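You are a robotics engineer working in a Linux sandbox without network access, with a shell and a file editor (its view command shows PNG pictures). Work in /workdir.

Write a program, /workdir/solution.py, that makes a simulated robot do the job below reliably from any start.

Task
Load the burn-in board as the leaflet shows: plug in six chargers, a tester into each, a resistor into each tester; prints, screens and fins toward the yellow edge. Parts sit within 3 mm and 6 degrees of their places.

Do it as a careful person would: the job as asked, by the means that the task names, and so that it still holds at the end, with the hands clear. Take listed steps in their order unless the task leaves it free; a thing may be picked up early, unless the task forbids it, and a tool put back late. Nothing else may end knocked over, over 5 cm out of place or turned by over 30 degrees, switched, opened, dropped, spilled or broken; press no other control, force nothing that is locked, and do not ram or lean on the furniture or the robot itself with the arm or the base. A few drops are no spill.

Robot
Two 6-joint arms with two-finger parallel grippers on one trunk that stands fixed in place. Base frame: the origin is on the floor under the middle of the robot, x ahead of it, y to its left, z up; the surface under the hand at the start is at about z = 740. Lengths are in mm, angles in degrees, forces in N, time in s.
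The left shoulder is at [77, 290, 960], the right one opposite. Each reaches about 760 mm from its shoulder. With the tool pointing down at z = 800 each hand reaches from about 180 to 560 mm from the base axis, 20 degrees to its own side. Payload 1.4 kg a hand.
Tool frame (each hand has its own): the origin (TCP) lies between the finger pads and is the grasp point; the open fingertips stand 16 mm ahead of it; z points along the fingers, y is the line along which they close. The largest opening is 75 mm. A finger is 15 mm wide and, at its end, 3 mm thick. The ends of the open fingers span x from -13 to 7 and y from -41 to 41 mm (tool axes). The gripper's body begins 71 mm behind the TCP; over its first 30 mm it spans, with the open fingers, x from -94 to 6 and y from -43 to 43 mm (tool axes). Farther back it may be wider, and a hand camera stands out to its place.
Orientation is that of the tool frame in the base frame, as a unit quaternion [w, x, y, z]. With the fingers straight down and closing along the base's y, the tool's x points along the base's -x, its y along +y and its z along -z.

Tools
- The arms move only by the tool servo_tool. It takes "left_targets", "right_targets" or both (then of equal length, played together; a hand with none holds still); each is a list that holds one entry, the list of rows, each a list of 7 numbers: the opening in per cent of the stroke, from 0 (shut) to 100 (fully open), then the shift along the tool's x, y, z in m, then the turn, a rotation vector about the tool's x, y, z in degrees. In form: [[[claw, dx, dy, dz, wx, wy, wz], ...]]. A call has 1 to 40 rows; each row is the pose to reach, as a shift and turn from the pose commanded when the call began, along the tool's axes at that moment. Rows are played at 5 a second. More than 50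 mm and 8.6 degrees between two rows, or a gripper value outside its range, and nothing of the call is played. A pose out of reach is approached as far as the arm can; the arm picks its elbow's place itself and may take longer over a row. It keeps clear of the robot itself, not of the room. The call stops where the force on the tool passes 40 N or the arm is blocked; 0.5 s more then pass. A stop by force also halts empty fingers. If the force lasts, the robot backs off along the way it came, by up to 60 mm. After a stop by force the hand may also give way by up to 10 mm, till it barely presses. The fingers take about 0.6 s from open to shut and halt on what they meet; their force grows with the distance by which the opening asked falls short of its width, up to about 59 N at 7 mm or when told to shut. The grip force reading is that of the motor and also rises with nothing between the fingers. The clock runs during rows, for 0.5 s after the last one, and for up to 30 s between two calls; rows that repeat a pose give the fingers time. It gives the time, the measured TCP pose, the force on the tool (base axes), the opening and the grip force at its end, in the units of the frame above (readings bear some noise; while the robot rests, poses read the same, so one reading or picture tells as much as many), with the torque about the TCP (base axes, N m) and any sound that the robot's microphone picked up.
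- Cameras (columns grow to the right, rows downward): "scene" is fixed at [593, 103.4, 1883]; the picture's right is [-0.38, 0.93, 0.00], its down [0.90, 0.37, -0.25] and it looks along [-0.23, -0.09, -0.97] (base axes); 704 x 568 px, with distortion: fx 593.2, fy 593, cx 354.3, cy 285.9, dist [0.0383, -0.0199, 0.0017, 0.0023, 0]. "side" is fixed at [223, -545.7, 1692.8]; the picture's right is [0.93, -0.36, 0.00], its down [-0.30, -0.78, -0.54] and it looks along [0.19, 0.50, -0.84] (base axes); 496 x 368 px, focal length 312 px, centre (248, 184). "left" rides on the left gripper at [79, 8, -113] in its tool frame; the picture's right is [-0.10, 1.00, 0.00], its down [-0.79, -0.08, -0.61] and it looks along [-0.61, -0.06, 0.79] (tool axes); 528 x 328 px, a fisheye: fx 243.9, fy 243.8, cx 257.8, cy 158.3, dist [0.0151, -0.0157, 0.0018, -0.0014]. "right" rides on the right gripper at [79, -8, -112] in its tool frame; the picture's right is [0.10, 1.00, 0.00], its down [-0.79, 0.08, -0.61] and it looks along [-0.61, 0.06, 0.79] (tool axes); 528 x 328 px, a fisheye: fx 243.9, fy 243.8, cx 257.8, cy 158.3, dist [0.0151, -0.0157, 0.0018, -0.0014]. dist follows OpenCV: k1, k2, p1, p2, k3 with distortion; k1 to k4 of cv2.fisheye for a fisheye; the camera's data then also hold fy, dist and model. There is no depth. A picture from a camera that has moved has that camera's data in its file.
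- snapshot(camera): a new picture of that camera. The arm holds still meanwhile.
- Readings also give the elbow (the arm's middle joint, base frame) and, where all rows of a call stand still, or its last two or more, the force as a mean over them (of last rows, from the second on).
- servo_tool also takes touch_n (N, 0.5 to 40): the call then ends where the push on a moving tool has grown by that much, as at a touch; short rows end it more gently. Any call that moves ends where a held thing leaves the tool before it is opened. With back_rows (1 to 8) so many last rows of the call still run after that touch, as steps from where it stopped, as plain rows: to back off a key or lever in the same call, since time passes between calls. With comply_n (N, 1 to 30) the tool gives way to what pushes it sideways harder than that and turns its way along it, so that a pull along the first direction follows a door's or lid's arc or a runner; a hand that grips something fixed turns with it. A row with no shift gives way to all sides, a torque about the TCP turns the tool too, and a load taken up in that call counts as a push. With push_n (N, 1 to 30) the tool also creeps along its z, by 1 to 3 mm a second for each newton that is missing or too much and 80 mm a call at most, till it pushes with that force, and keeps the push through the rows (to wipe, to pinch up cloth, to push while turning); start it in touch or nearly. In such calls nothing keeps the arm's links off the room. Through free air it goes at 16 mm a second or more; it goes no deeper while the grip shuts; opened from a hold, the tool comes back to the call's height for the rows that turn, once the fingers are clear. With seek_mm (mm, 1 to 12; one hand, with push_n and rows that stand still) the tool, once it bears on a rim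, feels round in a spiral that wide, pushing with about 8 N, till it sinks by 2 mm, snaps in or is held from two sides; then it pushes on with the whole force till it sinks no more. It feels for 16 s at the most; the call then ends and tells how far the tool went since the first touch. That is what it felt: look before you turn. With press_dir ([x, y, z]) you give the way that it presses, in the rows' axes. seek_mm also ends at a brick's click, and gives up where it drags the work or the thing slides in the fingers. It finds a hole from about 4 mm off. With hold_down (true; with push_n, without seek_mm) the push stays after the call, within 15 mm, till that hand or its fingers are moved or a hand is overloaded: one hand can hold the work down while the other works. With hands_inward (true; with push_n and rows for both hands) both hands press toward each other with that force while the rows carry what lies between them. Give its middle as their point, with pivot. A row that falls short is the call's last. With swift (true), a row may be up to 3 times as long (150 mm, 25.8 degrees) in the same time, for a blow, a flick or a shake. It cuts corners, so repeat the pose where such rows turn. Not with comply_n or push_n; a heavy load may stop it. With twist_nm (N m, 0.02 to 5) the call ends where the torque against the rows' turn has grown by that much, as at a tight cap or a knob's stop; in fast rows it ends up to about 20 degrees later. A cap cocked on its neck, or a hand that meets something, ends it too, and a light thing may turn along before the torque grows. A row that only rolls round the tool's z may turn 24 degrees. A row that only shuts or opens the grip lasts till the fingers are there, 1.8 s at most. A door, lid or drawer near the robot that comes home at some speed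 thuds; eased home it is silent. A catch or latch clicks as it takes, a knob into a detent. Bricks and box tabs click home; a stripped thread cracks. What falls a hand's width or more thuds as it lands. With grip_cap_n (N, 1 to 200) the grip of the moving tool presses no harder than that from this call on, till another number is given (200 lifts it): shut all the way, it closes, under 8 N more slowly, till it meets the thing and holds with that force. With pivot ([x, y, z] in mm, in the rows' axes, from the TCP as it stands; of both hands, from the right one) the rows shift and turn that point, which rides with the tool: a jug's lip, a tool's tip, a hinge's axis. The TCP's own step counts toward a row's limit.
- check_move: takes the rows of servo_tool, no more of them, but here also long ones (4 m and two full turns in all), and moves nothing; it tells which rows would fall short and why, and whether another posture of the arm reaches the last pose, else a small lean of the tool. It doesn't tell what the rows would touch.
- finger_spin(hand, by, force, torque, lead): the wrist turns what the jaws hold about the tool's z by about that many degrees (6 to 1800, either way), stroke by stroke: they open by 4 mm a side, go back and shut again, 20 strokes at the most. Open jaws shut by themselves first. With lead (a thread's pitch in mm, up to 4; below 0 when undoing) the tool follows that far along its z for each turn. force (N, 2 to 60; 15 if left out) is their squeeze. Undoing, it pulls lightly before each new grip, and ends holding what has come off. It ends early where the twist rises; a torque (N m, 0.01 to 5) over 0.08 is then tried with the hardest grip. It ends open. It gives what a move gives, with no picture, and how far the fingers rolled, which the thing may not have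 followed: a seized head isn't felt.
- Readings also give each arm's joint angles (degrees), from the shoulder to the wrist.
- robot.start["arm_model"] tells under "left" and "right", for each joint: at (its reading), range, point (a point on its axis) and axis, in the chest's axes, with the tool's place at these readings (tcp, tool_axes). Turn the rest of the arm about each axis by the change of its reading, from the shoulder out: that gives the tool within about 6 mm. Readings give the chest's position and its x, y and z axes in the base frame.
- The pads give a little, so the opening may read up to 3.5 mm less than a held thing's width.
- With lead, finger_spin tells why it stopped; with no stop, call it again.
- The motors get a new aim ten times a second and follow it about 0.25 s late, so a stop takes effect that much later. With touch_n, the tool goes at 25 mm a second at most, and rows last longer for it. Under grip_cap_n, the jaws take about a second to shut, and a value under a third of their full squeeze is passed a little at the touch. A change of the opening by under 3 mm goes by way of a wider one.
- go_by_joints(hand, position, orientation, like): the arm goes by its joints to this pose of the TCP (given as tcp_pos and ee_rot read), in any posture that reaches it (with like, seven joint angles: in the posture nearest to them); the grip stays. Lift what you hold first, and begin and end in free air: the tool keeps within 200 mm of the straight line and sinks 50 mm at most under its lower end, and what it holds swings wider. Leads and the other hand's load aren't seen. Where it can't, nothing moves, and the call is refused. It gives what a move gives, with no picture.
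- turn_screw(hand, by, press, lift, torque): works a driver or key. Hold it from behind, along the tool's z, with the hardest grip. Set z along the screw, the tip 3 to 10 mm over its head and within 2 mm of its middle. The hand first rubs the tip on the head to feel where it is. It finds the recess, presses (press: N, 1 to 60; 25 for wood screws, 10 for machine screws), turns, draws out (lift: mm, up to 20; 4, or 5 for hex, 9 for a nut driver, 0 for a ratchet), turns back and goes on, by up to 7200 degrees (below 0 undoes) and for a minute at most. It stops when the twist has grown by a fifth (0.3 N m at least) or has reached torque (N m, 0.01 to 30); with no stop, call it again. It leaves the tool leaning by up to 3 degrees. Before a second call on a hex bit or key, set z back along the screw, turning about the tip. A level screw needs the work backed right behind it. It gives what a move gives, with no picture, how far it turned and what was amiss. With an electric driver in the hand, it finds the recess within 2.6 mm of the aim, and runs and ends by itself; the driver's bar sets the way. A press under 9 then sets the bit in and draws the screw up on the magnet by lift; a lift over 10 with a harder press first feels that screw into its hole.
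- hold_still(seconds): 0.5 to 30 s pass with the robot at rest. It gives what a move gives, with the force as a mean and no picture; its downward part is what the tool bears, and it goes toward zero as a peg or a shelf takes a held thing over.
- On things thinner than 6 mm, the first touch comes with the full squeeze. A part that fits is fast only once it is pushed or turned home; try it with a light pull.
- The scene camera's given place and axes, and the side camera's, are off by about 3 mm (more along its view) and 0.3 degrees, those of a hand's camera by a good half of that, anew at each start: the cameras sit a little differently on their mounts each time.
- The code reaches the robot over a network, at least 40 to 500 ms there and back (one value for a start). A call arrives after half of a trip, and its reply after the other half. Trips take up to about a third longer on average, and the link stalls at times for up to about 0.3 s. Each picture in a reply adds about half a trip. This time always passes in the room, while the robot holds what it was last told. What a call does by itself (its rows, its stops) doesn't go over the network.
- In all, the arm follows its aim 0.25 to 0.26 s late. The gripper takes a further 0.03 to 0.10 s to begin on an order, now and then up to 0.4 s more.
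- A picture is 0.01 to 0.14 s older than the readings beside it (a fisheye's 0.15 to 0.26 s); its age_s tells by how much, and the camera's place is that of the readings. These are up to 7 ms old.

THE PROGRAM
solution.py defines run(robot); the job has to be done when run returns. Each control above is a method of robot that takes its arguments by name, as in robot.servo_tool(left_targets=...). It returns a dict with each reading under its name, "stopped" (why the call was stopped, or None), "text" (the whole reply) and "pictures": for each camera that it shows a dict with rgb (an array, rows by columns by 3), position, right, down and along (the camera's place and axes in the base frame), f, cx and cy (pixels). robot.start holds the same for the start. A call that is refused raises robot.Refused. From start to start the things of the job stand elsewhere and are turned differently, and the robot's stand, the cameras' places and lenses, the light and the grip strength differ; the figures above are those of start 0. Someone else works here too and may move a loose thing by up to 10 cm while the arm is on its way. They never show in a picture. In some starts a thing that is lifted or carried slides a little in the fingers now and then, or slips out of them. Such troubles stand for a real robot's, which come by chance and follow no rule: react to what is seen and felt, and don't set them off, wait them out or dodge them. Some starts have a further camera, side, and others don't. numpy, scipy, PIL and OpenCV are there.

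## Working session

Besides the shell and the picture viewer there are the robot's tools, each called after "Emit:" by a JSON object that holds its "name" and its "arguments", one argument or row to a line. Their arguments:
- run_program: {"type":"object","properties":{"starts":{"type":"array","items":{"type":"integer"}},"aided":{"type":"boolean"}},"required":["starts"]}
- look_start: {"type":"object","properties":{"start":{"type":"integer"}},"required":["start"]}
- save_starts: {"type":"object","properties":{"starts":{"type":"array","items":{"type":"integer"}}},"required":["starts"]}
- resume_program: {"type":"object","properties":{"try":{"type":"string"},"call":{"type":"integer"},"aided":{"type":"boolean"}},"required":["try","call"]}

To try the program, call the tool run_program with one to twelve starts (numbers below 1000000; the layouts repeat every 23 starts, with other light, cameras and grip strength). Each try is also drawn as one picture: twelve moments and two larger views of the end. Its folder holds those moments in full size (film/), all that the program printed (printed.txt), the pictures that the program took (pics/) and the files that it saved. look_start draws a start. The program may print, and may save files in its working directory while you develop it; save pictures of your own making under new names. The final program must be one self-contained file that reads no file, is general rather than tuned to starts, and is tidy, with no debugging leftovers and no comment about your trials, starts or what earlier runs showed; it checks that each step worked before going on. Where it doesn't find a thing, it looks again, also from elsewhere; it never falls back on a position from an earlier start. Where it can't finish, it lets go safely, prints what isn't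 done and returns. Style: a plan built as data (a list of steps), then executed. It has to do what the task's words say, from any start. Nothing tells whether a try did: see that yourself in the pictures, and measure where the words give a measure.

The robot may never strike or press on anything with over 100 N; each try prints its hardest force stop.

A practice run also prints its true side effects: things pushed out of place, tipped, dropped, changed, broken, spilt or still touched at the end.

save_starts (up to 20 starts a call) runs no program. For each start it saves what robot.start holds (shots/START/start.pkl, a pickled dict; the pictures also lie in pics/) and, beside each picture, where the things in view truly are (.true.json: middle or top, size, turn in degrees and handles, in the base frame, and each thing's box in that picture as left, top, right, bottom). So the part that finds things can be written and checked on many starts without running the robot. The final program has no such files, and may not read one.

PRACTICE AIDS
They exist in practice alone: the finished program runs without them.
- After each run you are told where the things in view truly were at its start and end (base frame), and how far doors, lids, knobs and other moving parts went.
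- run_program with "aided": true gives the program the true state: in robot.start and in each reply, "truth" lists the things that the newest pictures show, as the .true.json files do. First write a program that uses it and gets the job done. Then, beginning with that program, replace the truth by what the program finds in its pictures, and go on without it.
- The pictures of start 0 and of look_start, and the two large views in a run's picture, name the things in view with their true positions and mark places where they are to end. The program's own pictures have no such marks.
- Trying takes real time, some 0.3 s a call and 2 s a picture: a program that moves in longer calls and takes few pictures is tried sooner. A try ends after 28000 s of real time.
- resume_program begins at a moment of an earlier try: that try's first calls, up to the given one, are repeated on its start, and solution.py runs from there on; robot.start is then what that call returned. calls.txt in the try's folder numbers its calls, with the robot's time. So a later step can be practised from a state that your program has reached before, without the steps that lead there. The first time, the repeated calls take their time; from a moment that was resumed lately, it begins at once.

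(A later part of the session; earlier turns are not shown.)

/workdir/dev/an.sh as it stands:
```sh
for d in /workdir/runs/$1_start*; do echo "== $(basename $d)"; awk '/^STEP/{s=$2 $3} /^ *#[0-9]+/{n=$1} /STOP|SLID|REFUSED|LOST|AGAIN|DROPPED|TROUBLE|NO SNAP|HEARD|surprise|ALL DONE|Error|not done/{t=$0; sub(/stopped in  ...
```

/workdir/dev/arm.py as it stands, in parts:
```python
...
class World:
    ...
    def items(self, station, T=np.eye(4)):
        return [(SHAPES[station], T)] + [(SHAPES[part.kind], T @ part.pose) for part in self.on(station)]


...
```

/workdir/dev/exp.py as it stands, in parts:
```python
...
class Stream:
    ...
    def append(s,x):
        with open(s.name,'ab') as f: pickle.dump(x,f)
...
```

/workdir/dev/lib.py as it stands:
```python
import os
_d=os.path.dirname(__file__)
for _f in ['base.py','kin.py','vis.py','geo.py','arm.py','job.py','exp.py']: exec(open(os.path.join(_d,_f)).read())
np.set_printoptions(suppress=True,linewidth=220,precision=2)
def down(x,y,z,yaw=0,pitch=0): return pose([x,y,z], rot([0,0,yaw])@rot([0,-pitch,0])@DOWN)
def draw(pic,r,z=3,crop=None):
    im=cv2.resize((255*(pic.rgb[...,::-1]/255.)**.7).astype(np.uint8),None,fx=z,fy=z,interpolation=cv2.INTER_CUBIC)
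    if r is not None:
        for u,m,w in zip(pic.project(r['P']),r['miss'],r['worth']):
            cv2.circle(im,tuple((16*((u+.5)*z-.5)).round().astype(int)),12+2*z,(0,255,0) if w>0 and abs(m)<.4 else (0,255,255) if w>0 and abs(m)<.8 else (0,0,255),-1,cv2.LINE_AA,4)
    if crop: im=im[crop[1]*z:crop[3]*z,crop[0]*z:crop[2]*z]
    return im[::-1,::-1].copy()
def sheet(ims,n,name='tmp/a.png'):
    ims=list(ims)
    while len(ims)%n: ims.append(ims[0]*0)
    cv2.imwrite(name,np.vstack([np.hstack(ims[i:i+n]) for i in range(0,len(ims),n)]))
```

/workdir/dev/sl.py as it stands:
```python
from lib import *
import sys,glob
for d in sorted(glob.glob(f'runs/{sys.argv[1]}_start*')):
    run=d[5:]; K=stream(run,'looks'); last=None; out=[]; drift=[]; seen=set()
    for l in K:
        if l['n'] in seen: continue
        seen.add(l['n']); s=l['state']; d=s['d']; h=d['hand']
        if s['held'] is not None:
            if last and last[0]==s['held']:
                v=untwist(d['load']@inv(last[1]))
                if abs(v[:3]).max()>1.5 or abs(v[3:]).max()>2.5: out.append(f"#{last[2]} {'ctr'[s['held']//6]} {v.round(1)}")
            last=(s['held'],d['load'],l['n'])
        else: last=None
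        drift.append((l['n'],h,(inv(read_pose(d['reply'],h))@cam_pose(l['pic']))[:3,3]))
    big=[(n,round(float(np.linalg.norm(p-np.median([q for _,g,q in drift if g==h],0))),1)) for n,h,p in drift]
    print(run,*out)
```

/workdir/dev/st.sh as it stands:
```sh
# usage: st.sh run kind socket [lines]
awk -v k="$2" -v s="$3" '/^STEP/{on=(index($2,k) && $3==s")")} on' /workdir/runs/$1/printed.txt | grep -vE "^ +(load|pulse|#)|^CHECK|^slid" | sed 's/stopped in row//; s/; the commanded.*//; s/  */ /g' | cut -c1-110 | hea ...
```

Emit:
{"name": "run_program", "arguments": {
  "starts": [4,8,9,13,14,15,16,17,18,19,21,22]
}}

```text
start 4: the program ran to its end; ended at 1063 s after 822 calls; force stops 0; side effects: none; picture: runs/017_start4/film.png
truly, at the start (base frame, mm): new charger middle [615.0, 374.0, 780.0], turned -127.0 degrees; usb tester middle [475.0, 86.0, 771.0], turned -96.0 degrees; load resistor middle [401.0, -313.0, 771.0], turned -95.0 degrees; new charger middle [574.0, 320.0, 780.0], turned -127.0 degrees; usb tester middle [469.0, 36.0, 771.0], turned -96.0 degrees; load resistor middle [396.0, -368.0, 771.0], turned -95.0 degrees; new charger middle [534.0, 265.0, 780.0], turned -127.0 degrees; usb tester middle [464.0, -14.0, 771.0], turned -96.0 degrees; load resistor middle [390.0, -423.0, 771.0], turned -95.0 degrees; new charger middle [665.0, 337.0, 780.0], turned -127.0 degrees; usb tester middle [458.0, -63.0, 771.0], turned -96.0 degrees; load resistor middle [458.0, -319.0, 771.0], turned -95.0 degrees; new charger middle [624.0, 282.0, 780.0], turned -127.0 degrees; usb tester middle [453.0, -113.0, 771.0], turned -96.0 degrees; load resistor middle [453.0, -373.0, 771.0], turned -95.0 degrees; new charger middle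 [583.0, 228.0, 780.0], turned -127.0 degrees
truly, at the end (base frame, mm): new charger middle [590.0, -255.0, 793.0], turned -90.0 degrees; usb tester middle [590.0, 95.0, 845.0], turned -90.0 degrees; load resistor middle [590.0, 95.0, 890.0], turned -90.0 degrees; new charger middle [590.0, -185.0, 793.0], turned -90.0 degrees; usb tester middle [590.0, 25.0, 846.0], turned -90.0 degrees; load resistor middle [591.0, -45.0, 890.0], turned -90.0 degrees; new charger middle [590.0, -115.0, 793.0], turned -90.0 degrees; usb tester middle [591.0, -45.0, 846.0], turned -90.0 degrees; load resistor middle [591.0, 25.0, 890.0], turned -91.0 degrees; new charger middle [590.0, -45.0, 793.0], turned -90.0 degrees; usb tester middle [590.0, -115.0, 846.0], turned -90.0 degrees; load resistor middle [591.0, -115.0, 890.0], turned -89.0 degrees; new charger middle [590.0, 95.0, 793.0], turned -90.0 degrees; usb tester middle [590.0, -185.0, 845.0], turned -89.0 degrees; load resistor middle [590.0, -185.0, 889.0], turned -88.0 degrees; new charger middle [590.0, 25.0, 793.0], turned -90.0 degrees

start 8: the program ran to its end; ended at 1106 s after 712 calls; force stops 0; side effects: none; picture: runs/017_start8/film.png
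truly, at the start (base frame, mm): new charger middle [594.0, 452.0, 780.0], turned -113.0 degrees; usb tester middle [476.0, 168.0, 771.0], turned -85.0 degrees; load resistor middle [426.0, -321.0, 771.0], turned -86.0 degrees; new charger middle [568.0, 390.0, 780.0], turned -113.0 degrees; usb tester middle [481.0, 118.0, 771.0], turned -85.0 degrees; load resistor middle [430.0, -376.0, 771.0], turned -86.0 degrees; new charger middle [541.0, 327.0, 780.0], turned -113.0 degrees; usb tester middle [485.0, 68.0, 771.0], turned -85.0 degrees; load resistor middle [434.0, -430.0, 771.0], turned -86.0 degrees; new charger middle [651.0, 428.0, 780.0], turned -113.0 degrees; usb tester middle [489.0, 19.0, 771.0], turned -85.0 degrees; load resistor middle [484.0, -317.0, 771.0], turned -86.0 degrees; new charger middle [625.0, 366.0, 780.0], turned -113.0 degrees; usb tester middle [493.0, -31.0, 771.0], turned -85.0 degrees; load resistor middle [487.0, -371.0, 771.0], turned -86.0 degrees; new charger middle [598.0, 303.0, 780.0], turned -113.0 degrees
truly, at the end (base frame, mm): new charger middle [590.0, -205.0, 793.0], turned -90.0 degrees; usb tester middle [475.0, 167.0, 771.0], turned -86.0 degrees; load resistor middle [590.0, 75.0, 889.0], turned -89.0 degrees; new charger middle [590.0, -135.0, 793.0], turned -90.0 degrees; usb tester middle [590.0, 75.0, 845.0], turned -89.0 degrees; load resistor middle [591.0, 5.0, 890.0], turned -89.0 degrees; new charger middle [421.0, 338.0, 753.0], turned -158.0 degrees; usb tester middle [590.0, 5.0, 846.0], turned -90.0 degrees; load resistor middle [590.0, -65.0, 890.0], turned -89.0 degrees; new charger middle [590.0, -65.0, 793.0], turned -90.0 degrees; usb tester middle [590.0, -65.0, 846.0], turned -90.0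 degrees; load resistor middle [590.0, -135.0, 889.0], turned -89.0 degrees; new charger middle [590.0, 5.0, 793.0], turned -90.0 degrees; usb tester middle [590.0, -135.0, 846.0], turned -89.0 degrees; load resistor middle [590.0, -205.0, 889.0], turned -89.0 degrees; new charger middle [590.0, 75.0, 793.0], turned -90.0 degrees

start 9: the program ran to its end; ended at 1229 s after 870 calls; force stops 0; side effects: none; picture: runs/017_start9/film.png
truly, at the start (base frame, mm): new charger middle [445.0, 388.0, 780.0], turned -117.0 degrees; usb tester middle [495.0, 59.0, 771.0], turned -88.0 degrees; load resistor middle [416.0, -283.0, 771.0], turned -83.0 degrees; new charger middle [414.0, 328.0, 780.0], turned -117.0 degrees; usb tester middle [497.0, 9.0, 771.0], turned -88.0 degrees; load resistor middle [423.0, -337.0, 771.0], turned -83.0 degrees; new charger middle [383.0, 268.0, 780.0], turned -117.0 degrees; usb tester middle [498.0, -41.0, 771.0], turned -88.0 degrees; load resistor middle [430.0, -392.0, 771.0], turned -83.0 degrees; new charger middle [500.0, 360.0, 780.0], turned -117.0 degrees; usb tester middle [500.0, -91.0, 771.0], turned -88.0 degrees; load resistor middle [474.0, -276.0, 771.0], turned -83.0 degrees; new charger middle [469.0, 300.0, 780.0], turned -117.0 degrees; usb tester middle [501.0, -141.0, 771.0], turned -88.0 degrees; load resistor middle [481.0, -330.0, 771.0], turned -83.0 degrees; new charger middle [438.0, 239.0, 780.0], turned -117.0 degrees
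truly, at the end (base frame, mm): new charger middle [590.0, -205.0, 793.0], turned -90.0 degrees; usb tester middle [590.0, 145.0, 845.0], turned -90.0 degrees; load resistor middle [590.0, 145.0, 890.0], turned -90.0 degrees; new charger middle [590.0, -135.0, 793.0], turned -90.0 degrees; usb tester middle [590.0, 75.0, 846.0], turned -89.0 degrees; load resistor middle [591.0, 75.0, 890.0], turned -90.0 degrees; new charger middle [590.0, -65.0, 793.0], turned -90.0 degrees; usb tester middle [590.0, 5.0, 845.0], turned -90.0 degrees; load resistor middle [590.0, 5.0, 889.0], turned -90.0 degrees; new charger middle [590.0, 5.0, 793.0], turned -90.0 degrees; usb tester middle [590.0, -64.0, 846.0], turned -90.0 degrees; load resistor middle [591.0, -64.0, 890.0], turned -90.0 degrees; new charger middle [590.0, 75.0, 793.0], turned -90.0 degrees; usb tester middle [590.0, -135.0, 846.0], turned -90.0 degrees; load resistor middle [591.0, -135.0, 889.0], turned -89.0 degrees; new charger middle [590.0, 145.0, 793.0], turned -90.0 degrees

start 13: the program ran to its end; ended at 1441 s after 822 calls; force stops 0; side effects: none; picture: runs/017_start13/film.png
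truly, at the start (base frame, mm): new charger middle [498.0, 398.0, 780.0], turned -84.0 degrees; usb tester middle [502.0, 107.0, 771.0], turned -91.0 degrees; load resistor middle [576.0, -343.0, 771.0], turned -114.0 degrees; new charger middle [505.0, 330.0, 780.0], turned -84.0 degrees; usb tester middle [501.0, 57.0, 771.0], turned -91.0 degrees; load resistor middle [554.0, -393.0, 771.0], turned -114.0 degrees; new charger middle [512.0, 262.0, 780.0], turned -84.0 degrees; usb tester middle [501.0, 7.0, 771.0], turned -91.0 degrees; load resistor middle [532.0, -443.0, 771.0], turned -114.0 degrees; new charger middle [560.0, 404.0, 780.0], turned -84.0 degrees; usb tester middle [500.0, -43.0, 771.0], turned -91.0 degrees; load resistor middle [629.0, -366.0, 771.0], turned -114.0 degrees; new charger middle [567.0, 336.0, 780.0], turned -84.0 degrees; usb tester middle [500.0, -93.0, 771.0], turned -91.0 degrees; load resistor middle [607.0, -416.0, 771.0], turned -114.0 degrees; new charger middle [574.0, 269.0, 780.0], turned -84.0 degrees
truly, at the end (base frame, mm): new charger middle [590.0, -205.0, 793.0], turned -90.0 degrees; usb tester middle [591.0, 145.0, 846.0], turned -90.0 degrees; load resistor middle [592.0, 145.0, 890.0], turned -90.0 degrees; new charger middle [590.0, -135.0, 793.0], turned -90.0 degrees; usb tester middle [590.0, 75.0, 846.0], turned -90.0 degrees; load resistor middle [591.0, 75.0, 890.0], turned -90.0 degrees; new charger middle [590.0, -65.0, 793.0], turned -90.0 degrees; usb tester middle [590.0, 5.0, 845.0], turned -91.0 degrees; load resistor middle [591.0, 5.0, 890.0], turned -91.0 degrees; new charger middle [590.0, 5.0, 793.0], turned -90.0 degrees; usb tester middle [590.0, -65.0, 845.0], turned -90.0 degrees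; load resistor middle [590.0, -65.0, 889.0], turned -89.0 degrees; new charger middle [590.0, 75.0, 793.0], turned -90.0 degrees; usb tester middle [590.0, -135.0, 846.0], turned -90.0 degrees; load resistor middle [591.0, -135.0, 889.0], turned -89.0 degrees; new charger middle [590.0, 145.0, 793.0], turned -90.0 degrees

start 14: the program ran to its end; ended at 1130 s after 855 calls; force stops 0; side effects: none; picture: runs/017_start14/film.png
truly, at the start (base frame, mm): new charger middle [528.0, 440.0, 780.0], turned -76.0 degrees; usb tester middle [488.0, 82.0, 771.0], turned -94.0 degrees; load resistor middle [538.0, -342.0, 771.0], turned -114.0 degrees; new charger middle [544.0, 374.0, 780.0], turned -76.0 degrees; usb tester middle [485.0, 32.0, 771.0], turned -94.0 degrees; load resistor middle [516.0, -392.0, 771.0], turned -114.0 degrees; new charger middle [561.0, 308.0, 780.0], turned -76.0 degrees; usb tester middle [481.0, -18.0, 771.0], turned -94.0 degrees; load resistor middle [493.0, -442.0, 771.0], turned -114.0 degrees; new charger middle [588.0, 455.0, 780.0], turned -76.0 degrees; usb tester middle [477.0, -67.0, 771.0], turned -94.0 degrees; load resistor middle [591.0, -366.0, 771.0], turned -114.0 degrees; new charger middle [605.0, 389.0, 780.0], turned -76.0 degrees; usb tester middle [473.0, -117.0, 771.0], turned -94.0 degrees; load resistor middle [569.0, -416.0, 771.0], turned -114.0 degrees; new charger middle [621.0, 323.0, 780.0], turned -76.0 degrees
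truly, at the end (base frame, mm): new charger middle [590.0, -205.0, 793.0], turned -90.0 degrees; usb tester middle [590.0, 145.0, 845.0], turned -89.0 degrees; load resistor middle [591.0, 145.0, 890.0], turned -90.0 degrees; new charger middle [590.0, -135.0, 793.0], turned -90.0 degrees; usb tester middle [590.0, 75.0, 846.0], turned -90.0 degrees; load resistor middle [591.0, 75.0, 890.0], turned -89.0 degrees; new charger middle [590.0, -65.0, 793.0], turned -90.0 degrees; usb tester middle [590.0, 6.0, 846.0], turned -90.0 degrees; load resistor middle [590.0, 6.0, 890.0], turned -90.0 degrees; new charger middle [590.0, 5.0, 793.0], turned -90.0 degrees; usb tester middle [590.0, -65.0, 845.0], turned -90.0 degrees; load resistor middle [590.0, -65.0, 890.0], turned -90.0 degrees; new charger middle [590.0, 145.0, 793.0], turned -90.0 degrees; usb tester middle [589.0, -135.0, 846.0], turned -90.0 degrees; load resistor middle [590.0, -135.0, 890.0], turned -89.0 degrees; new charger middle [590.0, 75.0, 793.0], turned -90.0 degrees

start 15: the program ran to its end; ended at 1261 s after 800 calls; force stops 1, the hardest at 40 N; side effects: none; picture: runs/017_start15/film.png
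truly, at the start (base frame, mm): new charger middle [453.0, 372.0, 780.0], turned -87.0 degrees; usb tester middle [470.0, 148.0, 771.0], turned -83.0 degrees; load resistor middle [443.0, -299.0, 771.0], turned -85.0 degrees; new charger middle [456.0, 304.0, 780.0], turned -87.0 degrees; usb tester middle [476.0, 99.0, 771.0], turned -83.0 degrees; load resistor middle [447.0, -354.0, 771.0], turned -85.0 degrees; new charger middle [460.0, 236.0, 780.0], turned -87.0 degrees; usb tester middle [481.0, 49.0, 771.0], turned -83.0 degrees; load resistor middle [452.0, -409.0, 771.0], turned -85.0 degrees; new charger middle [514.0, 375.0, 780.0], turned -87.0 degrees; usb tester middle [487.0, -1.0, 771.0], turned -83.0 degrees; load resistor middle [501.0, -295.0, 771.0], turned -85.0 degrees; new charger middle [518.0, 307.0, 780.0], turned -87.0 degrees; usb tester middle [493.0, -50.0, 771.0], turned -83.0 degrees; load resistor middle [505.0, -349.0, 771.0], turned -85.0 degrees; new charger middle [521.0, 239.0, 780.0], turned -87.0 degrees
truly, at the end (base frame, mm): new charger middle [590.0, -205.0, 793.0], turned -90.0 degrees; usb tester middle [467.0, 147.0, 771.0], turned -83.0 degrees; load resistor middle [591.0, 75.0, 889.0], turned -91.0 degrees; new charger middle [590.0, -135.0, 793.0], turned -90.0 degrees; usb tester middle [590.0, 75.0, 846.0], turned -91.0 degrees; load resistor middle [591.0, 5.0, 890.0], turned -90.0 degrees; new charger middle [590.0, -65.0, 793.0], turned -90.0 degrees; usb tester middle [591.0, 5.0, 846.0], turned -90.0 degrees; load resistor middle [590.0, -65.0, 889.0], turned -90.0 degrees; new charger middle [514.0, 375.0, 780.0], turned -88.0 degrees; usb tester middle [590.0, -65.0, 846.0], turned -90.0 degrees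; load resistor middle [590.0, -135.0, 890.0], turned -90.0 degrees; new charger middle [590.0, 5.0, 793.0], turned -90.0 degrees; usb tester middle [590.0, -135.0, 846.0], turned -89.0 degrees; load resistor middle [590.0, -206.0, 890.0], turned -90.0 degrees; new charger middle [590.0, 75.0, 793.0], turned -90.0 degrees

start 16: the program ran to its end; ended at 1045 s after 758 calls; force stops 1, the hardest at 40 N; side effects: none; picture: runs/017_start16/film.png
truly, at the start (base frame, mm): new charger middle [398.0, 365.0, 780.0], turned -62.0 degrees; usb tester middle [504.0, 124.0, 771.0], turned -92.0 degrees; load resistor middle [368.0, -335.0, 771.0], turned -69.0 degrees; new charger middle [430.0, 305.0, 780.0], turned -62.0 degrees; usb tester middle [502.0, 74.0, 771.0], turned -92.0 degrees; load resistor middle [388.0, -387.0, 771.0], turned -69.0 degrees; new charger middle [462.0, 245.0, 780.0], turned -62.0 degrees; usb tester middle [500.0, 24.0, 771.0], turned -92.0 degrees; load resistor middle [408.0, -438.0, 771.0], turned -69.0 degrees; new charger middle [453.0, 394.0, 780.0], turned -62.0 degrees; usb tester middle [498.0, -26.0, 771.0], turned -92.0 degrees; load resistor middle [422.0, -314.0, 771.0], turned -69.0 degrees; new charger middle [485.0, 334.0, 780.0], turned -62.0 degrees; usb tester middle [496.0, -76.0, 771.0], turned -92.0 degrees; load resistor middle [442.0, -366.0, 771.0], turned -69.0 degrees; new charger middle [517.0, 274.0, 780.0], turned -62.0 degrees
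truly, at the end (base frame, mm): new charger middle [590.0, -135.0, 793.0], turned -90.0 degrees; usb tester middle [590.0, 145.0, 845.0], turned -90.0 degrees; load resistor middle [590.0, 75.0, 889.0], turned -91.0 degrees; new charger middle [590.0, -65.0, 793.0], turned -90.0 degrees; usb tester middle [590.0, 75.0, 845.0], turned -90.0 degrees; load resistor middle [591.0, 145.0, 890.0], turned -90.0 degrees; new charger middle [590.0, -205.0, 793.0], turned -90.0 degrees; usb tester middle [590.0, 5.0, 846.0], turned -90.0 degrees; load resistor middle [590.0, 5.0, 890.0], turned -90.0 degrees; new charger middle [590.0, 5.0, 793.0], turned -90.0 degrees; usb tester middle [590.0, -65.0, 846.0], turned -90.0 degrees; load resistor middle [590.0, -65.0, 890.0], turned -89.0 degrees; new charger middle [590.0, 75.0, 793.0], turned -90.0 degrees; usb tester middle [590.0, -135.0, 846.0], turned -89.0 degrees; load resistor middle [591.0, -135.0, 890.0], turned -90.0 degrees; new charger middle [590.0, 145.0, 793.0], turned -90.0 degrees

start 17: the program ran to its end; ended at 1349 s after 904 calls; force stops 2, the hardest at 40 N; side effects: none; picture: runs/017_start17/film.png
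truly, at the start (base frame, mm): new charger middle [493.0, 374.0, 780.0], turned -81.0 degrees; usb tester middle [500.0, 67.0, 771.0], turned -97.0 degrees; load resistor middle [464.0, -326.0, 771.0], turned -127.0 degrees; new charger middle [503.0, 307.0, 780.0], turned -81.0 degrees; usb tester middle [494.0, 17.0, 771.0], turned -97.0 degrees; load resistor middle [431.0, -370.0, 771.0], turned -127.0 degrees; new charger middle [514.0, 240.0, 780.0], turned -81.0 degrees; usb tester middle [488.0, -32.0, 771.0], turned -97.0 degrees; load resistor middle [398.0, -414.0, 771.0], turned -127.0 degrees; new charger middle [554.0, 384.0, 780.0], turned -81.0 degrees; usb tester middle [482.0, -82.0, 771.0], turned -97.0 degrees; load resistor middle [510.0, -360.0, 771.0], turned -127.0 degrees; new charger middle [565.0, 316.0, 780.0], turned -81.0 degrees; usb tester middle [476.0, -132.0, 771.0], turned -97.0 degrees; load resistor middle [478.0, -404.0, 771.0], turned -127.0 degrees; new charger middle [575.0, 249.0, 780.0], turned -81.0 degrees
truly, at the end (base frame, mm): new charger middle [590.0, -205.0, 793.0], turned -90.0 degrees; usb tester middle [591.0, 145.0, 846.0], turned -90.0 degrees; load resistor middle [592.0, 145.0, 890.0], turned -89.0 degrees; new charger middle [590.0, -135.0, 793.0], turned -90.0 degrees; usb tester middle [590.0, 75.0, 846.0], turned -90.0 degrees; load resistor middle [590.0, 75.0, 890.0], turned -91.0 degrees; new charger middle [590.0, -65.0, 793.0], turned -90.0 degrees; usb tester middle [590.0, 5.0, 845.0], turned -90.0 degrees; load resistor middle [590.0, 5.0, 890.0], turned -90.0 degrees; new charger middle [590.0, 5.0, 793.0], turned -90.0 degrees; usb tester middle [590.0, -65.0, 846.0], turned -89.0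 degrees; load resistor middle [591.0, -65.0, 890.0], turned -89.0 degrees; new charger middle [590.0, 75.0, 793.0], turned -90.0 degrees; usb tester middle [590.0, -135.0, 846.0], turned -90.0 degrees; load resistor middle [590.0, -134.0, 890.0], turned -90.0 degrees; new charger middle [590.0, 145.0, 793.0], turned -90.0 degrees

start 18: the program ran to its end; ended at 1197 s after 841 calls; force stops 0; side effects: none; picture: runs/017_start18/film.png
truly, at the start (base frame, mm): new charger middle [507.0, 365.0, 780.0], turned -74.0 degrees; usb tester middle [516.0, 42.0, 771.0], turned -91.0 degrees; load resistor middle [490.0, -283.0, 771.0], turned -104.0 degrees; new charger middle [526.0, 299.0, 780.0], turned -74.0 degrees; usb tester middle [515.0, -8.0, 771.0], turned -91.0 degrees; load resistor middle [477.0, -337.0, 771.0], turned -104.0 degrees; new charger middle [544.0, 234.0, 780.0], turned -74.0 degrees; usb tester middle [515.0, -58.0, 771.0], turned -91.0 degrees; load resistor middle [463.0, -390.0, 771.0], turned -104.0 degrees; new charger middle [566.0, 382.0, 780.0], turned -74.0 degrees; usb tester middle [514.0, -108.0, 771.0], turned -91.0 degrees; load resistor middle [547.0, -298.0, 771.0], turned -104.0 degrees; new charger middle [585.0, 317.0, 780.0], turned -74.0 degrees; usb tester middle [513.0, -158.0, 771.0], turned -91.0 degrees; load resistor middle [533.0, -351.0, 771.0], turned -104.0 degrees; new charger middle [604.0, 251.0, 780.0], turned -74.0 degrees
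truly, at the end (base frame, mm): new charger middle [590.0, -205.0, 793.0], turned -90.0 degrees; usb tester middle [590.0, 145.0, 845.0], turned -90.0 degrees; load resistor middle [591.0, 145.0, 890.0], turned -90.0 degrees; new charger middle [590.0, -135.0, 793.0], turned -90.0 degrees; usb tester middle [590.0, 75.0, 846.0], turned -90.0 degrees; load resistor middle [590.0, 76.0, 890.0], turned -90.0 degrees; new charger middle [590.0, -65.0, 793.0], turned -90.0 degrees; usb tester middle [590.0, 5.0, 846.0], turned -90.0 degrees; load resistor middle [590.0, 5.0, 890.0], turned -90.0 degrees; new charger middle [590.0, 5.0, 793.0], turned -90.0 degrees; usb tester middle [590.0, -65.0, 846.0], turned -89.0 degrees; load resistor middle [591.0, -65.0, 890.0], turned -89.0 degrees; new charger middle [590.0, 75.0, 793.0], turned -90.0 degrees; usb tester middle [590.0, -135.0, 846.0], turned -90.0 degrees; load resistor middle [591.0, -135.0, 890.0], turned -89.0 degrees; new charger middle [590.0, 145.0, 793.0], turned -90.0 degrees

start 19: the program ran to its end; ended at 1298 s after 872 calls; force stops 1, the hardest at 40 N; side effects: none; picture: runs/017_start19/film.png
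truly, at the start (base frame, mm): new charger middle [466.0, 360.0, 780.0], turned -125.0 degrees; usb tester middle [467.0, 32.0, 771.0], turned -80.0 degrees; load resistor middle [463.0, -309.0, 771.0], turned -72.0 degrees; new charger middle [426.0, 304.0, 780.0], turned -125.0 degrees; usb tester middle [476.0, -18.0, 771.0], turned -80.0 degrees; load resistor middle [479.0, -361.0, 771.0], turned -72.0 degrees; new charger middle [387.0, 249.0, 780.0], turned -125.0 degrees; usb tester middle [485.0, -67.0, 771.0], turned -80.0 degrees; load resistor middle [496.0, -414.0, 771.0], turned -72.0 degrees; new charger middle [516.0, 324.0, 780.0], turned -125.0 degrees; usb tester middle [494.0, -116.0, 771.0], turned -80.0 degrees; load resistor middle [518.0, -291.0, 771.0], turned -72.0 degrees; new charger middle [477.0, 269.0, 780.0], turned -125.0 degrees; usb tester middle [503.0, -165.0, 771.0], turned -80.0 degrees; load resistor middle [535.0, -344.0, 771.0], turned -72.0 degrees; new charger middle [438.0, 213.0, 780.0], turned -125.0 degrees
truly, at the end (base frame, mm): new charger middle [590.0, -205.0, 793.0], turned -90.0 degrees; usb tester middle [590.0, 145.0, 846.0], turned -91.0 degrees; load resistor middle [591.0, 144.0, 890.0], turned -90.0 degrees; new charger middle [590.0, -135.0, 793.0], turned -90.0 degrees; usb tester middle [590.0, 75.0, 846.0], turned -90.0 degrees; load resistor middle [592.0, 75.0, 890.0], turned -91.0 degrees; new charger middle [590.0, -65.0, 793.0], turned -90.0 degrees; usb tester middle [590.0, 5.0, 845.0], turned -91.0 degrees; load resistor middle [590.0, 5.0, 889.0], turned -91.0 degrees; new charger middle [590.0, 5.0, 793.0], turned -90.0 degrees; usb tester middle [590.0, -65.0, 845.0], turned -90.0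 degrees; load resistor middle [590.0, -65.0, 889.0], turned -89.0 degrees; new charger middle [590.0, 145.0, 793.0], turned -90.0 degrees; usb tester middle [590.0, -135.0, 845.0], turned -90.0 degrees; load resistor middle [590.0, -135.0, 890.0], turned -89.0 degrees; new charger middle [590.0, 75.0, 793.0], turned -90.0 degrees

start 21: the program ran to its end; ended at 1185 s after 829 calls; force stops 0; side effects: none; picture: runs/017_start21/film.png
truly, at the start (base frame, mm): new charger middle [388.0, 409.0, 780.0], turned -75.0 degrees; usb tester middle [476.0, 105.0, 771.0], turned -92.0 degrees; load resistor middle [507.0, -369.0, 771.0], turned -58.0 degrees; new charger middle [406.0, 343.0, 780.0], turned -75.0 degrees; usb tester middle [474.0, 55.0, 771.0], turned -92.0 degrees; load resistor middle [537.0, -416.0, 771.0], turned -58.0 degrees; new charger middle [423.0, 278.0, 780.0], turned -75.0 degrees; usb tester middle [472.0, 5.0, 771.0], turned -92.0 degrees; load resistor middle [566.0, -462.0, 771.0], turned -58.0 degrees; new charger middle [448.0, 425.0, 780.0], turned -75.0 degrees; usb tester middle [470.0, -45.0, 771.0], turned -92.0 degrees; load resistor middle [556.0, -338.0, 771.0], turned -58.0 degrees; new charger middle [466.0, 359.0, 780.0], turned -75.0 degrees; usb tester middle [468.0, -95.0, 771.0], turned -92.0 degrees; load resistor middle [586.0, -385.0, 771.0], turned -58.0 degrees; new charger middle [483.0, 293.0, 780.0], turned -75.0 degrees
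truly, at the end (base frame, mm): new charger middle [590.0, -205.0, 793.0], turned -90.0 degrees; usb tester middle [590.0, 145.0, 845.0], turned -91.0 degrees; load resistor middle [591.0, 145.0, 890.0], turned -90.0 degrees; new charger middle [590.0, -135.0, 793.0], turned -90.0 degrees; usb tester middle [590.0, 75.0, 846.0], turned -90.0 degrees; load resistor middle [590.0, 75.0, 890.0], turned -90.0 degrees; new charger middle [590.0, -65.0, 793.0], turned -90.0 degrees; usb tester middle [590.0, 5.0, 846.0], turned -89.0 degrees; load resistor middle [590.0, 5.0, 890.0], turned -90.0 degrees; new charger middle [590.0, 5.0, 793.0], turned -90.0 degrees; usb tester middle [590.0, -65.0, 845.0], turned -90.0 degrees; load resistor middle [590.0, -64.0, 890.0], turned -90.0 degrees; new charger middle [590.0, 145.0, 793.0], turned -90.0 degrees; usb tester middle [590.0, -135.0, 846.0], turned -89.0 degrees; load resistor middle [591.0, -135.0, 889.0], turned -89.0 degrees; new charger middle [590.0, 75.0, 793.0], turned -90.0 degrees

start 22: the program ran to its end; ended at 1259 s after 939 calls; force stops 0; side effects: none; picture: runs/017_start22/film.png
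truly, at the start (base frame, mm): new charger middle [415.0, 371.0, 780.0], turned -125.0 degrees; usb tester middle [479.0, 74.0, 771.0], turned -93.0 degrees; load resistor middle [620.0, -299.0, 771.0], turned -125.0 degrees; new charger middle [375.0, 315.0, 780.0], turned -125.0 degrees; usb tester middle [477.0, 24.0, 771.0], turned -93.0 degrees; load resistor middle [588.0, -344.0, 771.0], turned -125.0 degrees; new charger middle [336.0, 260.0, 780.0], turned -125.0 degrees; usb tester middle [474.0, -26.0, 771.0], turned -93.0 degrees; load resistor middle [557.0, -389.0, 771.0], turned -125.0 degrees; new charger middle [465.0, 335.0, 780.0], turned -125.0 degrees; usb tester middle [472.0, -76.0, 771.0], turned -93.0 degrees; load resistor middle [667.0, -333.0, 771.0], turned -125.0 degrees; new charger middle [426.0, 279.0, 780.0], turned -125.0 degrees; usb tester middle [469.0, -126.0, 771.0], turned -93.0 degrees; load resistor middle [636.0, -378.0, 771.0], turned -125.0 degrees; new charger middle [386.0, 224.0, 780.0], turned -125.0 degrees
truly, at the end (base frame, mm): new charger middle [590.0, -205.0, 793.0], turned -90.0 degrees; usb tester middle [590.0, 145.0, 846.0], turned -90.0 degrees; load resistor middle [591.0, 75.0, 890.0], turned -90.0 degrees; new charger middle [590.0, -135.0, 793.0], turned -90.0 degrees; usb tester middle [590.0, 75.0, 846.0], turned -90.0 degrees; load resistor middle [591.0, 145.0, 890.0], turned -90.0 degrees; new charger middle [590.0, -65.0, 793.0], turned -90.0 degrees; usb tester middle [591.0, 5.0, 846.0], turned -91.0 degrees; load resistor middle [591.0, 5.0, 890.0], turned -90.0 degrees; new charger middle [590.0, 5.0, 793.0], turned -90.0 degrees; usb tester middle [590.0, -65.0, 846.0], turned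 -90.0 degrees; load resistor middle [591.0, -205.0, 890.0], turned -89.0 degrees; new charger middle [590.0, 75.0, 793.0], turned -90.0 degrees; usb tester middle [590.0, -135.0, 845.0], turned -89.0 degrees; load resistor middle [590.0, -64.0, 890.0], turned -90.0 degrees; new charger middle [590.0, 145.0, 793.0], turned -90.0 degrees
```

```bash
cd /workdir; sh dev/an.sh 017 300 | grep -v "^$" | sed 's/ALL DONE.*//; s/the force on the tool passed its limit at //'; python3 dev/sl.py 017; sh dev/st.sh 017_start8 charger 3 12
```

```text
== 017_start13
  ('charger',3) #196 STOP  9 (left hand): the arm was blocked | 
  ('charger',2) #232 STOP  9 (left hand): the arm was blocked | 
  ('resistor',2) #689 surprise 77 | 
  ('resistor',5) #821 
== 017_start14
  ('resistor',1) #652 SLID ('testers', 0) | 
  ('resistor',5) #854 
== 017_start15
  ('charger',4) #160 STOP  8 (right hand): 40 N ( | 
  ('charger',3) #202 STOP  9 (left hand): the arm was blocked | 
  ('charger',2) #219 STOP  7 (left hand): the held thing left the tool | #219 DROPPED left charger [524.82 379.54 844.96] | #242 SLID ('board', 0) | #330 STOP  9 (left hand): the arm was blocked | 
  ('charger',0) #374 TROUBLE ('charger', 0) Trouble('no charger is left') | 
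  ('tester',0) #374 TROUBLE ('tester', 0) Trouble('nothing to plug the tester into') | 
  ('resistor',0) #566 TROUBLE ('resistor', 0) Trouble('nothing to plug the resistor into') | 
  ('resistor',5) #799 
== 017_start16
  ('charger',3) #169 STOP  8 (left hand): the arm was blocked | 
  ('charger',0) #261 STOP  6 (left hand): 40 N (t | 
  ('resistor',5) #757 
== 017_start17
  ('charger',3) #192 STOP  7 (left hand): 40 N (t | 
  ('charger',1) #263 STOP  6 (left hand): 40 N (t | 
  ('resistor',0) #567 AGAIN | #587 AGAIN | 
  ('resistor',5) #903 
== 017_start18
  ('charger',3) #197 STOP  9 (left hand): the arm was blocked | 
  ('resistor',0) #596 AGAIN | 
  ('resistor',5) #840 
== 017_start19
  ('charger',5) #104 STOP  8 (right hand): 40 N ( | 
  ('resistor',1) #700 AGAIN | 
  ('resistor',5) #871 
== 017_start21
  ('charger',3) #212 STOP  9 (left hand): the arm was blocked | 
  ('resistor',5) #828 
== 017_start22
  ('charger',2) #305 STOP  9 (left hand): the arm was blocked | 
  ('resistor',2) #794 AGAIN | 
  ('resistor',5) #938 
== 017_start4
  ('resistor',5) #821 
== 017_start8
  ('charger',3) #182 STOP  8 (left hand): the held thing left the tool | #182 DROPPED left charger [414.09 381.38 914.49] | #217 STOP  9 (left hand): the arm was blocked | 
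  ('charger',0) #295 TROUBLE ('charger', 0) Trouble('no charger is left') | 
  ('tester',0) #295 TROUBLE ('tester', 0) Trouble('nothing to plug the tester into') | 
  ('resistor',0) #473 TROUBLE ('resistor', 0) Trouble('nothing to plug the resistor into') | 
  ('resistor',5) #711 
== 017_start9
  ('resistor',5) #869 
017_start13 #255 c [ 1.   0.1  1.1 -0.5 -2.5  0.1]
017_start14 #39 c [ 2.2 -0.1  2.9  0.  -1.1  0. ] #652 r [  3.9   0.1   1.5   1.6 -10.8   2.2]
017_start15 #242 c [ 2.5 -0.1 -0.5  0.1 -5.8  0.1] #244 c [-1.1  0.1  2.5 -0.1  0.  -0. ]
017_start16
017_start17 #115 c [ 3.5  0.   0.7  0.7 -3.5  0.2]
017_start18 #133 c [ 3.3  0.1 -1.8  1.1 -5.2  0.7] #135 c [-1.8 -0.1  3.9 -0.7  3.  -0.3] #256 c [ 0.7 -0.1  0.4 -0.4 -4.8  0.3] #335 t [ 8.2  0.   8.3 -0.4 -4.4 -0.7]
017_start19 #235 c [ 2.4 -0.   0.7  0.3 -3.2  0. ]
017_start21 #246 c [-2.5 -0.  -2.7 -0.  -0.4 -0.1]
017_start22
017_start4
017_start8
017_start9
STEP ('charger', 3) 244 21
route 0.42 54 left chargers 2 ('board', 3)
#177 above [-0.8 -1.6 43. 0.3 0.6 -0.7] F [-8.6 -0.9 2.5] w 59.4 
short -5.8
short -0.5
#180 down [-0.4 -0.8 0.6 -0.4 0. 0.1] F [1.3 0.7 4.6] w 59.4 
#182 shut [-0.7 -0.2 0.5 -0.5 -0.2 -0.1] F [ 0.5 -0.2 0.2] w 45.5 
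short 8.2
short 0.8
STOP 8 (left hand): the held thing left the tool
DROPPED left charger [414.09 381.38 914.49]
route 0.42 54 left chargers 3 ('board', 3)
```

```bash
cd /workdir; cat > dev/stat.py <<'E'
import sys,glob,re,collections,numpy as np
np.set_printoptions(suppress=True,linewidth=200,precision=1)
D=collections.defaultdict(list); S=collections.Counter()
for f in sorted(sum((glob.glob(f'runs/{a}_start*/printed.txt') for a in sys.argv[1:]),[])):
    k=None
    for l in open(f):
        if l.startswith('STEP'): k0=l.split("'")[1][0]
        if l.startswith('route'): k=k0+'>'+(l.split("('")[1][0] if "('" in l else '?')
        m=re.match(r'#\d+ ([a-z]+) ?(\d*) \[([^]]*)\]',l) or re.match(r'(lean|play)() \[([^]]*)\]',l)
        if m:
            v=np.array(m[3].split(),float)
            if m[1]=='press':
                if 'snap' in l: S[k,int(m[2])]+=1
            else: D[m[1],k].append(v)
            if m[1]=='landed': D['lasthover',k].append(hv)
            if m[1]=='hover': hv=v
print(sorted(S.items()))
for key in sorted(D):
    if key[0] in('hover','down'): continue
    X=np.array(D[key]); print(*key,len(X),'mean',X.mean(0),'sd',X.std(0),'lo',X.min(0)[:3],'hi',X.max(0)[:3])
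E
python3 dev/stat.py 017 | sed 's/  */ /g'; for s in 17 18 19 22; do grep -B14 AGAIN runs/017_start$s/printed.txt | grep -E "^#" | cut -c1-90; done
```

```text
[(('c>b', 25), 57), (('c>b', 28), 11), (('c>b', 31), 2), (('r>b', 14), 41), (('r>b', 21), 29), (('t>b', 14), 43), (('t>b', 21), 27)]
above c>b 99 mean [-0.3 -0.7 42.1 -0. 0.2 -0.1] sd [1.7 1.8 2.3 0.3 0.3 0.3] lo [-5.1 -7.3 34.1] hi [ 4.3 6.7 46.5]
above r>b 71 mean [ 0.4 0.4 42. 0. 0.1 0.1] sd [1.6 1.3 1.6 0.3 0.4 0.4] lo [-3.6 -2. 39.1] hi [ 4. 4.5 46.9]
above r>t 21 mean [ 0.6 -0.7 42.4 0. 0.1 0.2] sd [1.4 1. 1.4 0.2 0.4 0.3] lo [-2.5 -2.9 39.5] hi [ 3. 1.1 46.1]
above t>b 70 mean [-0.7 -0.1 41.2 0. 0.1 0.1] sd [1.4 1.4 1.6 0.3 0.3 0.4] lo [-3.8 -4.3 37.2] hi [ 3.6 3.5 45.7]
landed c>b 97 mean [ 0.1 0.1 -6.7 0.2 0.8 0.1] sd [0.3 0.1 0.8 0.3 0.3 0.2] lo [ -1. -0.3 -13. ] hi [ 1.1 0.4 -5.3]
landed r>b 74 mean [-0.1 0. -2.6 -0. 0.8 0.1] sd [0.7 0.2 1. 0.5 1. 0.3] lo [-2. -0.5 -9. ] hi [1.4 0.9 1.2]
landed r>t 23 mean [-0.6 -0.9 -8.8 -0.7 0.9 -0.2] sd [0.5 0.2 2.4 0.3 0.4 0.2] lo [-2. -1.7 -9.7] hi [ 0.3 -0.1 -0.8]
landed t>b 70 mean [-0.1 0. -3. 0. 0.9 -0. ] sd [0.2 0.2 0.5 0.3 0.5 0.2] lo [-0.8 -0.6 -4.2] hi [ 0.5 0.5 -1.9]
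lasthover c>b 97 mean [-0. 0. 4.3 0. 0.1 0.1] sd [0.4 0.3 2.2 0.2 0.4 0.1] lo [-1.1 -0.6 -1.9] hi [0.7 0.7 9.9]
lasthover r>b 74 mean [ 0. 0. 3.8 -0. 0.2 0.1] sd [0.4 0.3 1.8 0.4 0.5 0.3] lo [-1.2 -0.9 -0.5] hi [0.7 0.6 7.3]
lasthover r>t 23 mean [-0.1 0.1 3.5 0.1 0.1 0. ] sd [0.3 0.3 1.9 0.2 0.4 0.2] lo [-0.6 -0.6 0.1] hi [0.5 0.7 7.1]
lasthover t>b 70 mean [-0. 0.1 3.4 -0. 0.4 -0. ] sd [0.4 0.3 2.1 0.3 0.3 0.2] lo [-1.4 -0.6 -1.3] hi [0.6 0.6 7.6]
lean c>b 97 mean [ 0.2 -0. 3.3] sd [0.4 0.2 5.2] lo [-0.9 -0.4 -0.4] hi [ 1. 0.5 12.7]
lean r>b 71 mean [ 0.9 -0.2 -0.4] sd [0.9 0.6 0.3] lo [-1.2 -2.1 -1.2] hi [3.3 1.7 0.7]
lean r>t 21 mean [ 0. -0.4 -0. ] sd [0.4 0.2 0.1] lo [-0.5 -0.6 -0.2] hi [0.9 0. 0.1]
lean t>b 70 mean [ 0. -0. 0.] sd [0.3 0.4 0.3] lo [-0.7 -1.2 -0.5] hi [0.8 1.1 1.7]
near c>b 105 mean [-1.7 0.7 3.2 0.2 0.7 0.1] sd [1.2 1.8 1.6 0.4 0.2 0.2] lo [-5.5 -2.9 -0.8] hi [0.2 5.1 6.8]
near r>b 83 mean [-0.8 -0.1 3.4 -0.1 0.4 -0. ] sd [1.3 1.5 1.6 0.3 0.2 0.2] lo [-4.7 -3.2 -0.7] hi [2.6 4. 7.1]
near r>t 24 mean [ 0.1 -0.1 3.4 -0.3 0.3 -0. ] sd [1.3 1.6 1.2 0.2 0.2 0.2] lo [-3.7 -4.9 0.4] hi [2.2 2.1 5.3]
near t>b 75 mean [-0.1 -0.3 3.3 -0.1 0.3 -0. ] sd [0.8 1.4 1.9 0.3 0.2 0.2] lo [-2.3 -3.2 -0.8] hi [1.9 2.8 8. ]
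play c>b 97 mean [ 0. 0. 0. 0.1 0.1 -0. ] sd [0.1 0.1 0. 0.4 0.4 0.1] lo [-0.1 -0.8 -0.1] hi [0.4 0.2 0.1]
play r>b 71 mean [ 0.1 -0.1 -0. 0. 0.1 0.4] sd [0.4 0.4 0. 0.4 1.2 0.6] lo [-1.3 -1.3 -0.1] hi [1.4 0.9 0.1]
play r>t 21 mean [-0.1 -0.5 0. 0.1 -0.5 0.1] sd [0.1 0.2 0. 0.1 0.5 0.4] lo [-0.2 -0.7 0. ] hi [0.1 0.4 0. ]
play t>b 70 mean [-0.1 0. 0. 0. 0.3 0. ] sd [0.2 0.3 0. 0.4 0.5 0.5] lo [-0.6 -0.7 -0. ] hi [0.6 0.8 0.1]
seated c>b 97 mean [-0.3 0.1 3.3 0.2 0.7 0.2] sd [0.4 0.1 5.2 0.3 0.5 0.2] lo [-1.3 -0.3 -0.4] hi [ 1.3 0.4 12.7]
seated r>b 71 mean [ 0.1 -0. 0.5 -0. 0.7 -0. ] sd [0.7 0.3 0.3 0.6 1. 0.4] lo [-1.3 -0.4 -0.2] hi [1.5 0.9 1.3]
seated r>t 21 mean [-0.4 -0.7 -0. -0.7 0.8 -0.2] sd [0.5 0.1 0.1 0.2 0.4 0.2] lo [-0.9 -1. -0.2] hi [ 0.6 -0.6 0.1]
seated t>b 70 mean [-0.1 -0. 0.2 0. 1. -0. ] sd [0.2 0.2 0.3 0.4 0.4 0.2] lo [-0.7 -0.3 -0.3] hi [0.6 0.3 1.9]
shut c>b 99 mean [ 0.1 -0. 0.4 -0. 0.1 -0.1] sd [0.7 0.1 1.9 0.5 0.6 0.4] lo [-1.3 -0.3 -4. ] hi [1.8 0.2 6.5]
shut r>b 71 mean [ 0.1 0. 0.2 -0.1 -0.3 0. ] sd [0.7 0.1 1.2 0.5 0.8 0.5] lo [-1.8 -0.3 -2.8] hi [1.6 0.2 2.7]
shut r>t 21 mean [ 0. -0.1 0.7 -0. 0.1 -0. ] sd [0.8 0.1 1.4 0.5 0.6 0.3] lo [-1.6 -0.3 -3. ] hi [1.3 0.1 2.8]
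shut t>b 70 mean [-0.1 -0. 0.1 0. -0.2 0.2] sd [0.6 0.1 1.3 0.5 0.3 0.6] lo [-1.3 -0.3 -4.5] hi [1.3 0.2 2.8]
#561 hover [-1.   0.1  3.1  0.3  0.3 -0.2] F [0.5 2.4 0.4] w 28.9 
#565 hover [-0.2  0.4  3.2  0.3  0.  -0.2] F [ 4.5  5.9 -0.9] w 28.9 
#567 landed [-0.4 -0.1 -0.9  0.1  0.2 -0.1] F [-1.4  0.   9.7] w 28.9 
#579 hover [-0.1  0.8  0.9 -0.9  0.3 -0.4] F [ 0.6  0.9 -0.1] w 28.9 
#583 near [ 0.6 -4.9  2.4 -0.4  0.3 -0.2] F [-0.5  0.3  2.7] w 28.9 
#585 hover [-0.4  0.1  1.7  0.8  0.5  0.3] F [ 1.7  3.6 -0.6] w 28.9 
#587 landed [-2.  -1.7 -0.8  0.4  1.1  0.5] F [-4.3 -3.4  9.6] w 28.9 
#590 near [-0.7 -3.2  3.  -0.4  0.3 -0.5] F [-1.1 -0.1  3.2] w 28.8 
#594 hover [ 0.3  0.4  2.1 -0.1  0.1  0.5] F [ 3.6 -1.7  1.3] w 28.8 
#596 landed [-0.8  0.9 -0.5  0.3  0.3  0.8] F [-0.4 -0.6  8.5] w 28.8 
#693 hover [-1.2 -0.   4.  -0.   0.5 -0.6] F [ 3.  -0.5  0.6] w 29.0 
#696 hover [-0.9 -0.2  4.1 -0.2  0.4 -0.5] F [ 3.4 -0.6  0.9] w 29.0 
#698 hover [ 0.4  0.3  4.4 -0.2 -0.3 -0.4] F [ 3.8 -1.1 -0.2] w 29.0 
#700 landed [ 0.1  0.2  1.2 -0.7 -2.2 -0.2] F [-7.8  4.5  6.5] w 29.0 
#787 near [-0.  -0.5  2.  -0.3  0.5 -0.1] F [-1.9 -1.2  2.6] w 28.9 
#792 hover [-0.1 -0.2  3.7 -0.2 -0.2  0.3] F [3.1 2.4 0.1] w 28.9 
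#794 landed [-2.  -0.4 -2.1 -0.4 -1.   0.4] F [-3.3 -1.7  6.7] w 28.9 
```

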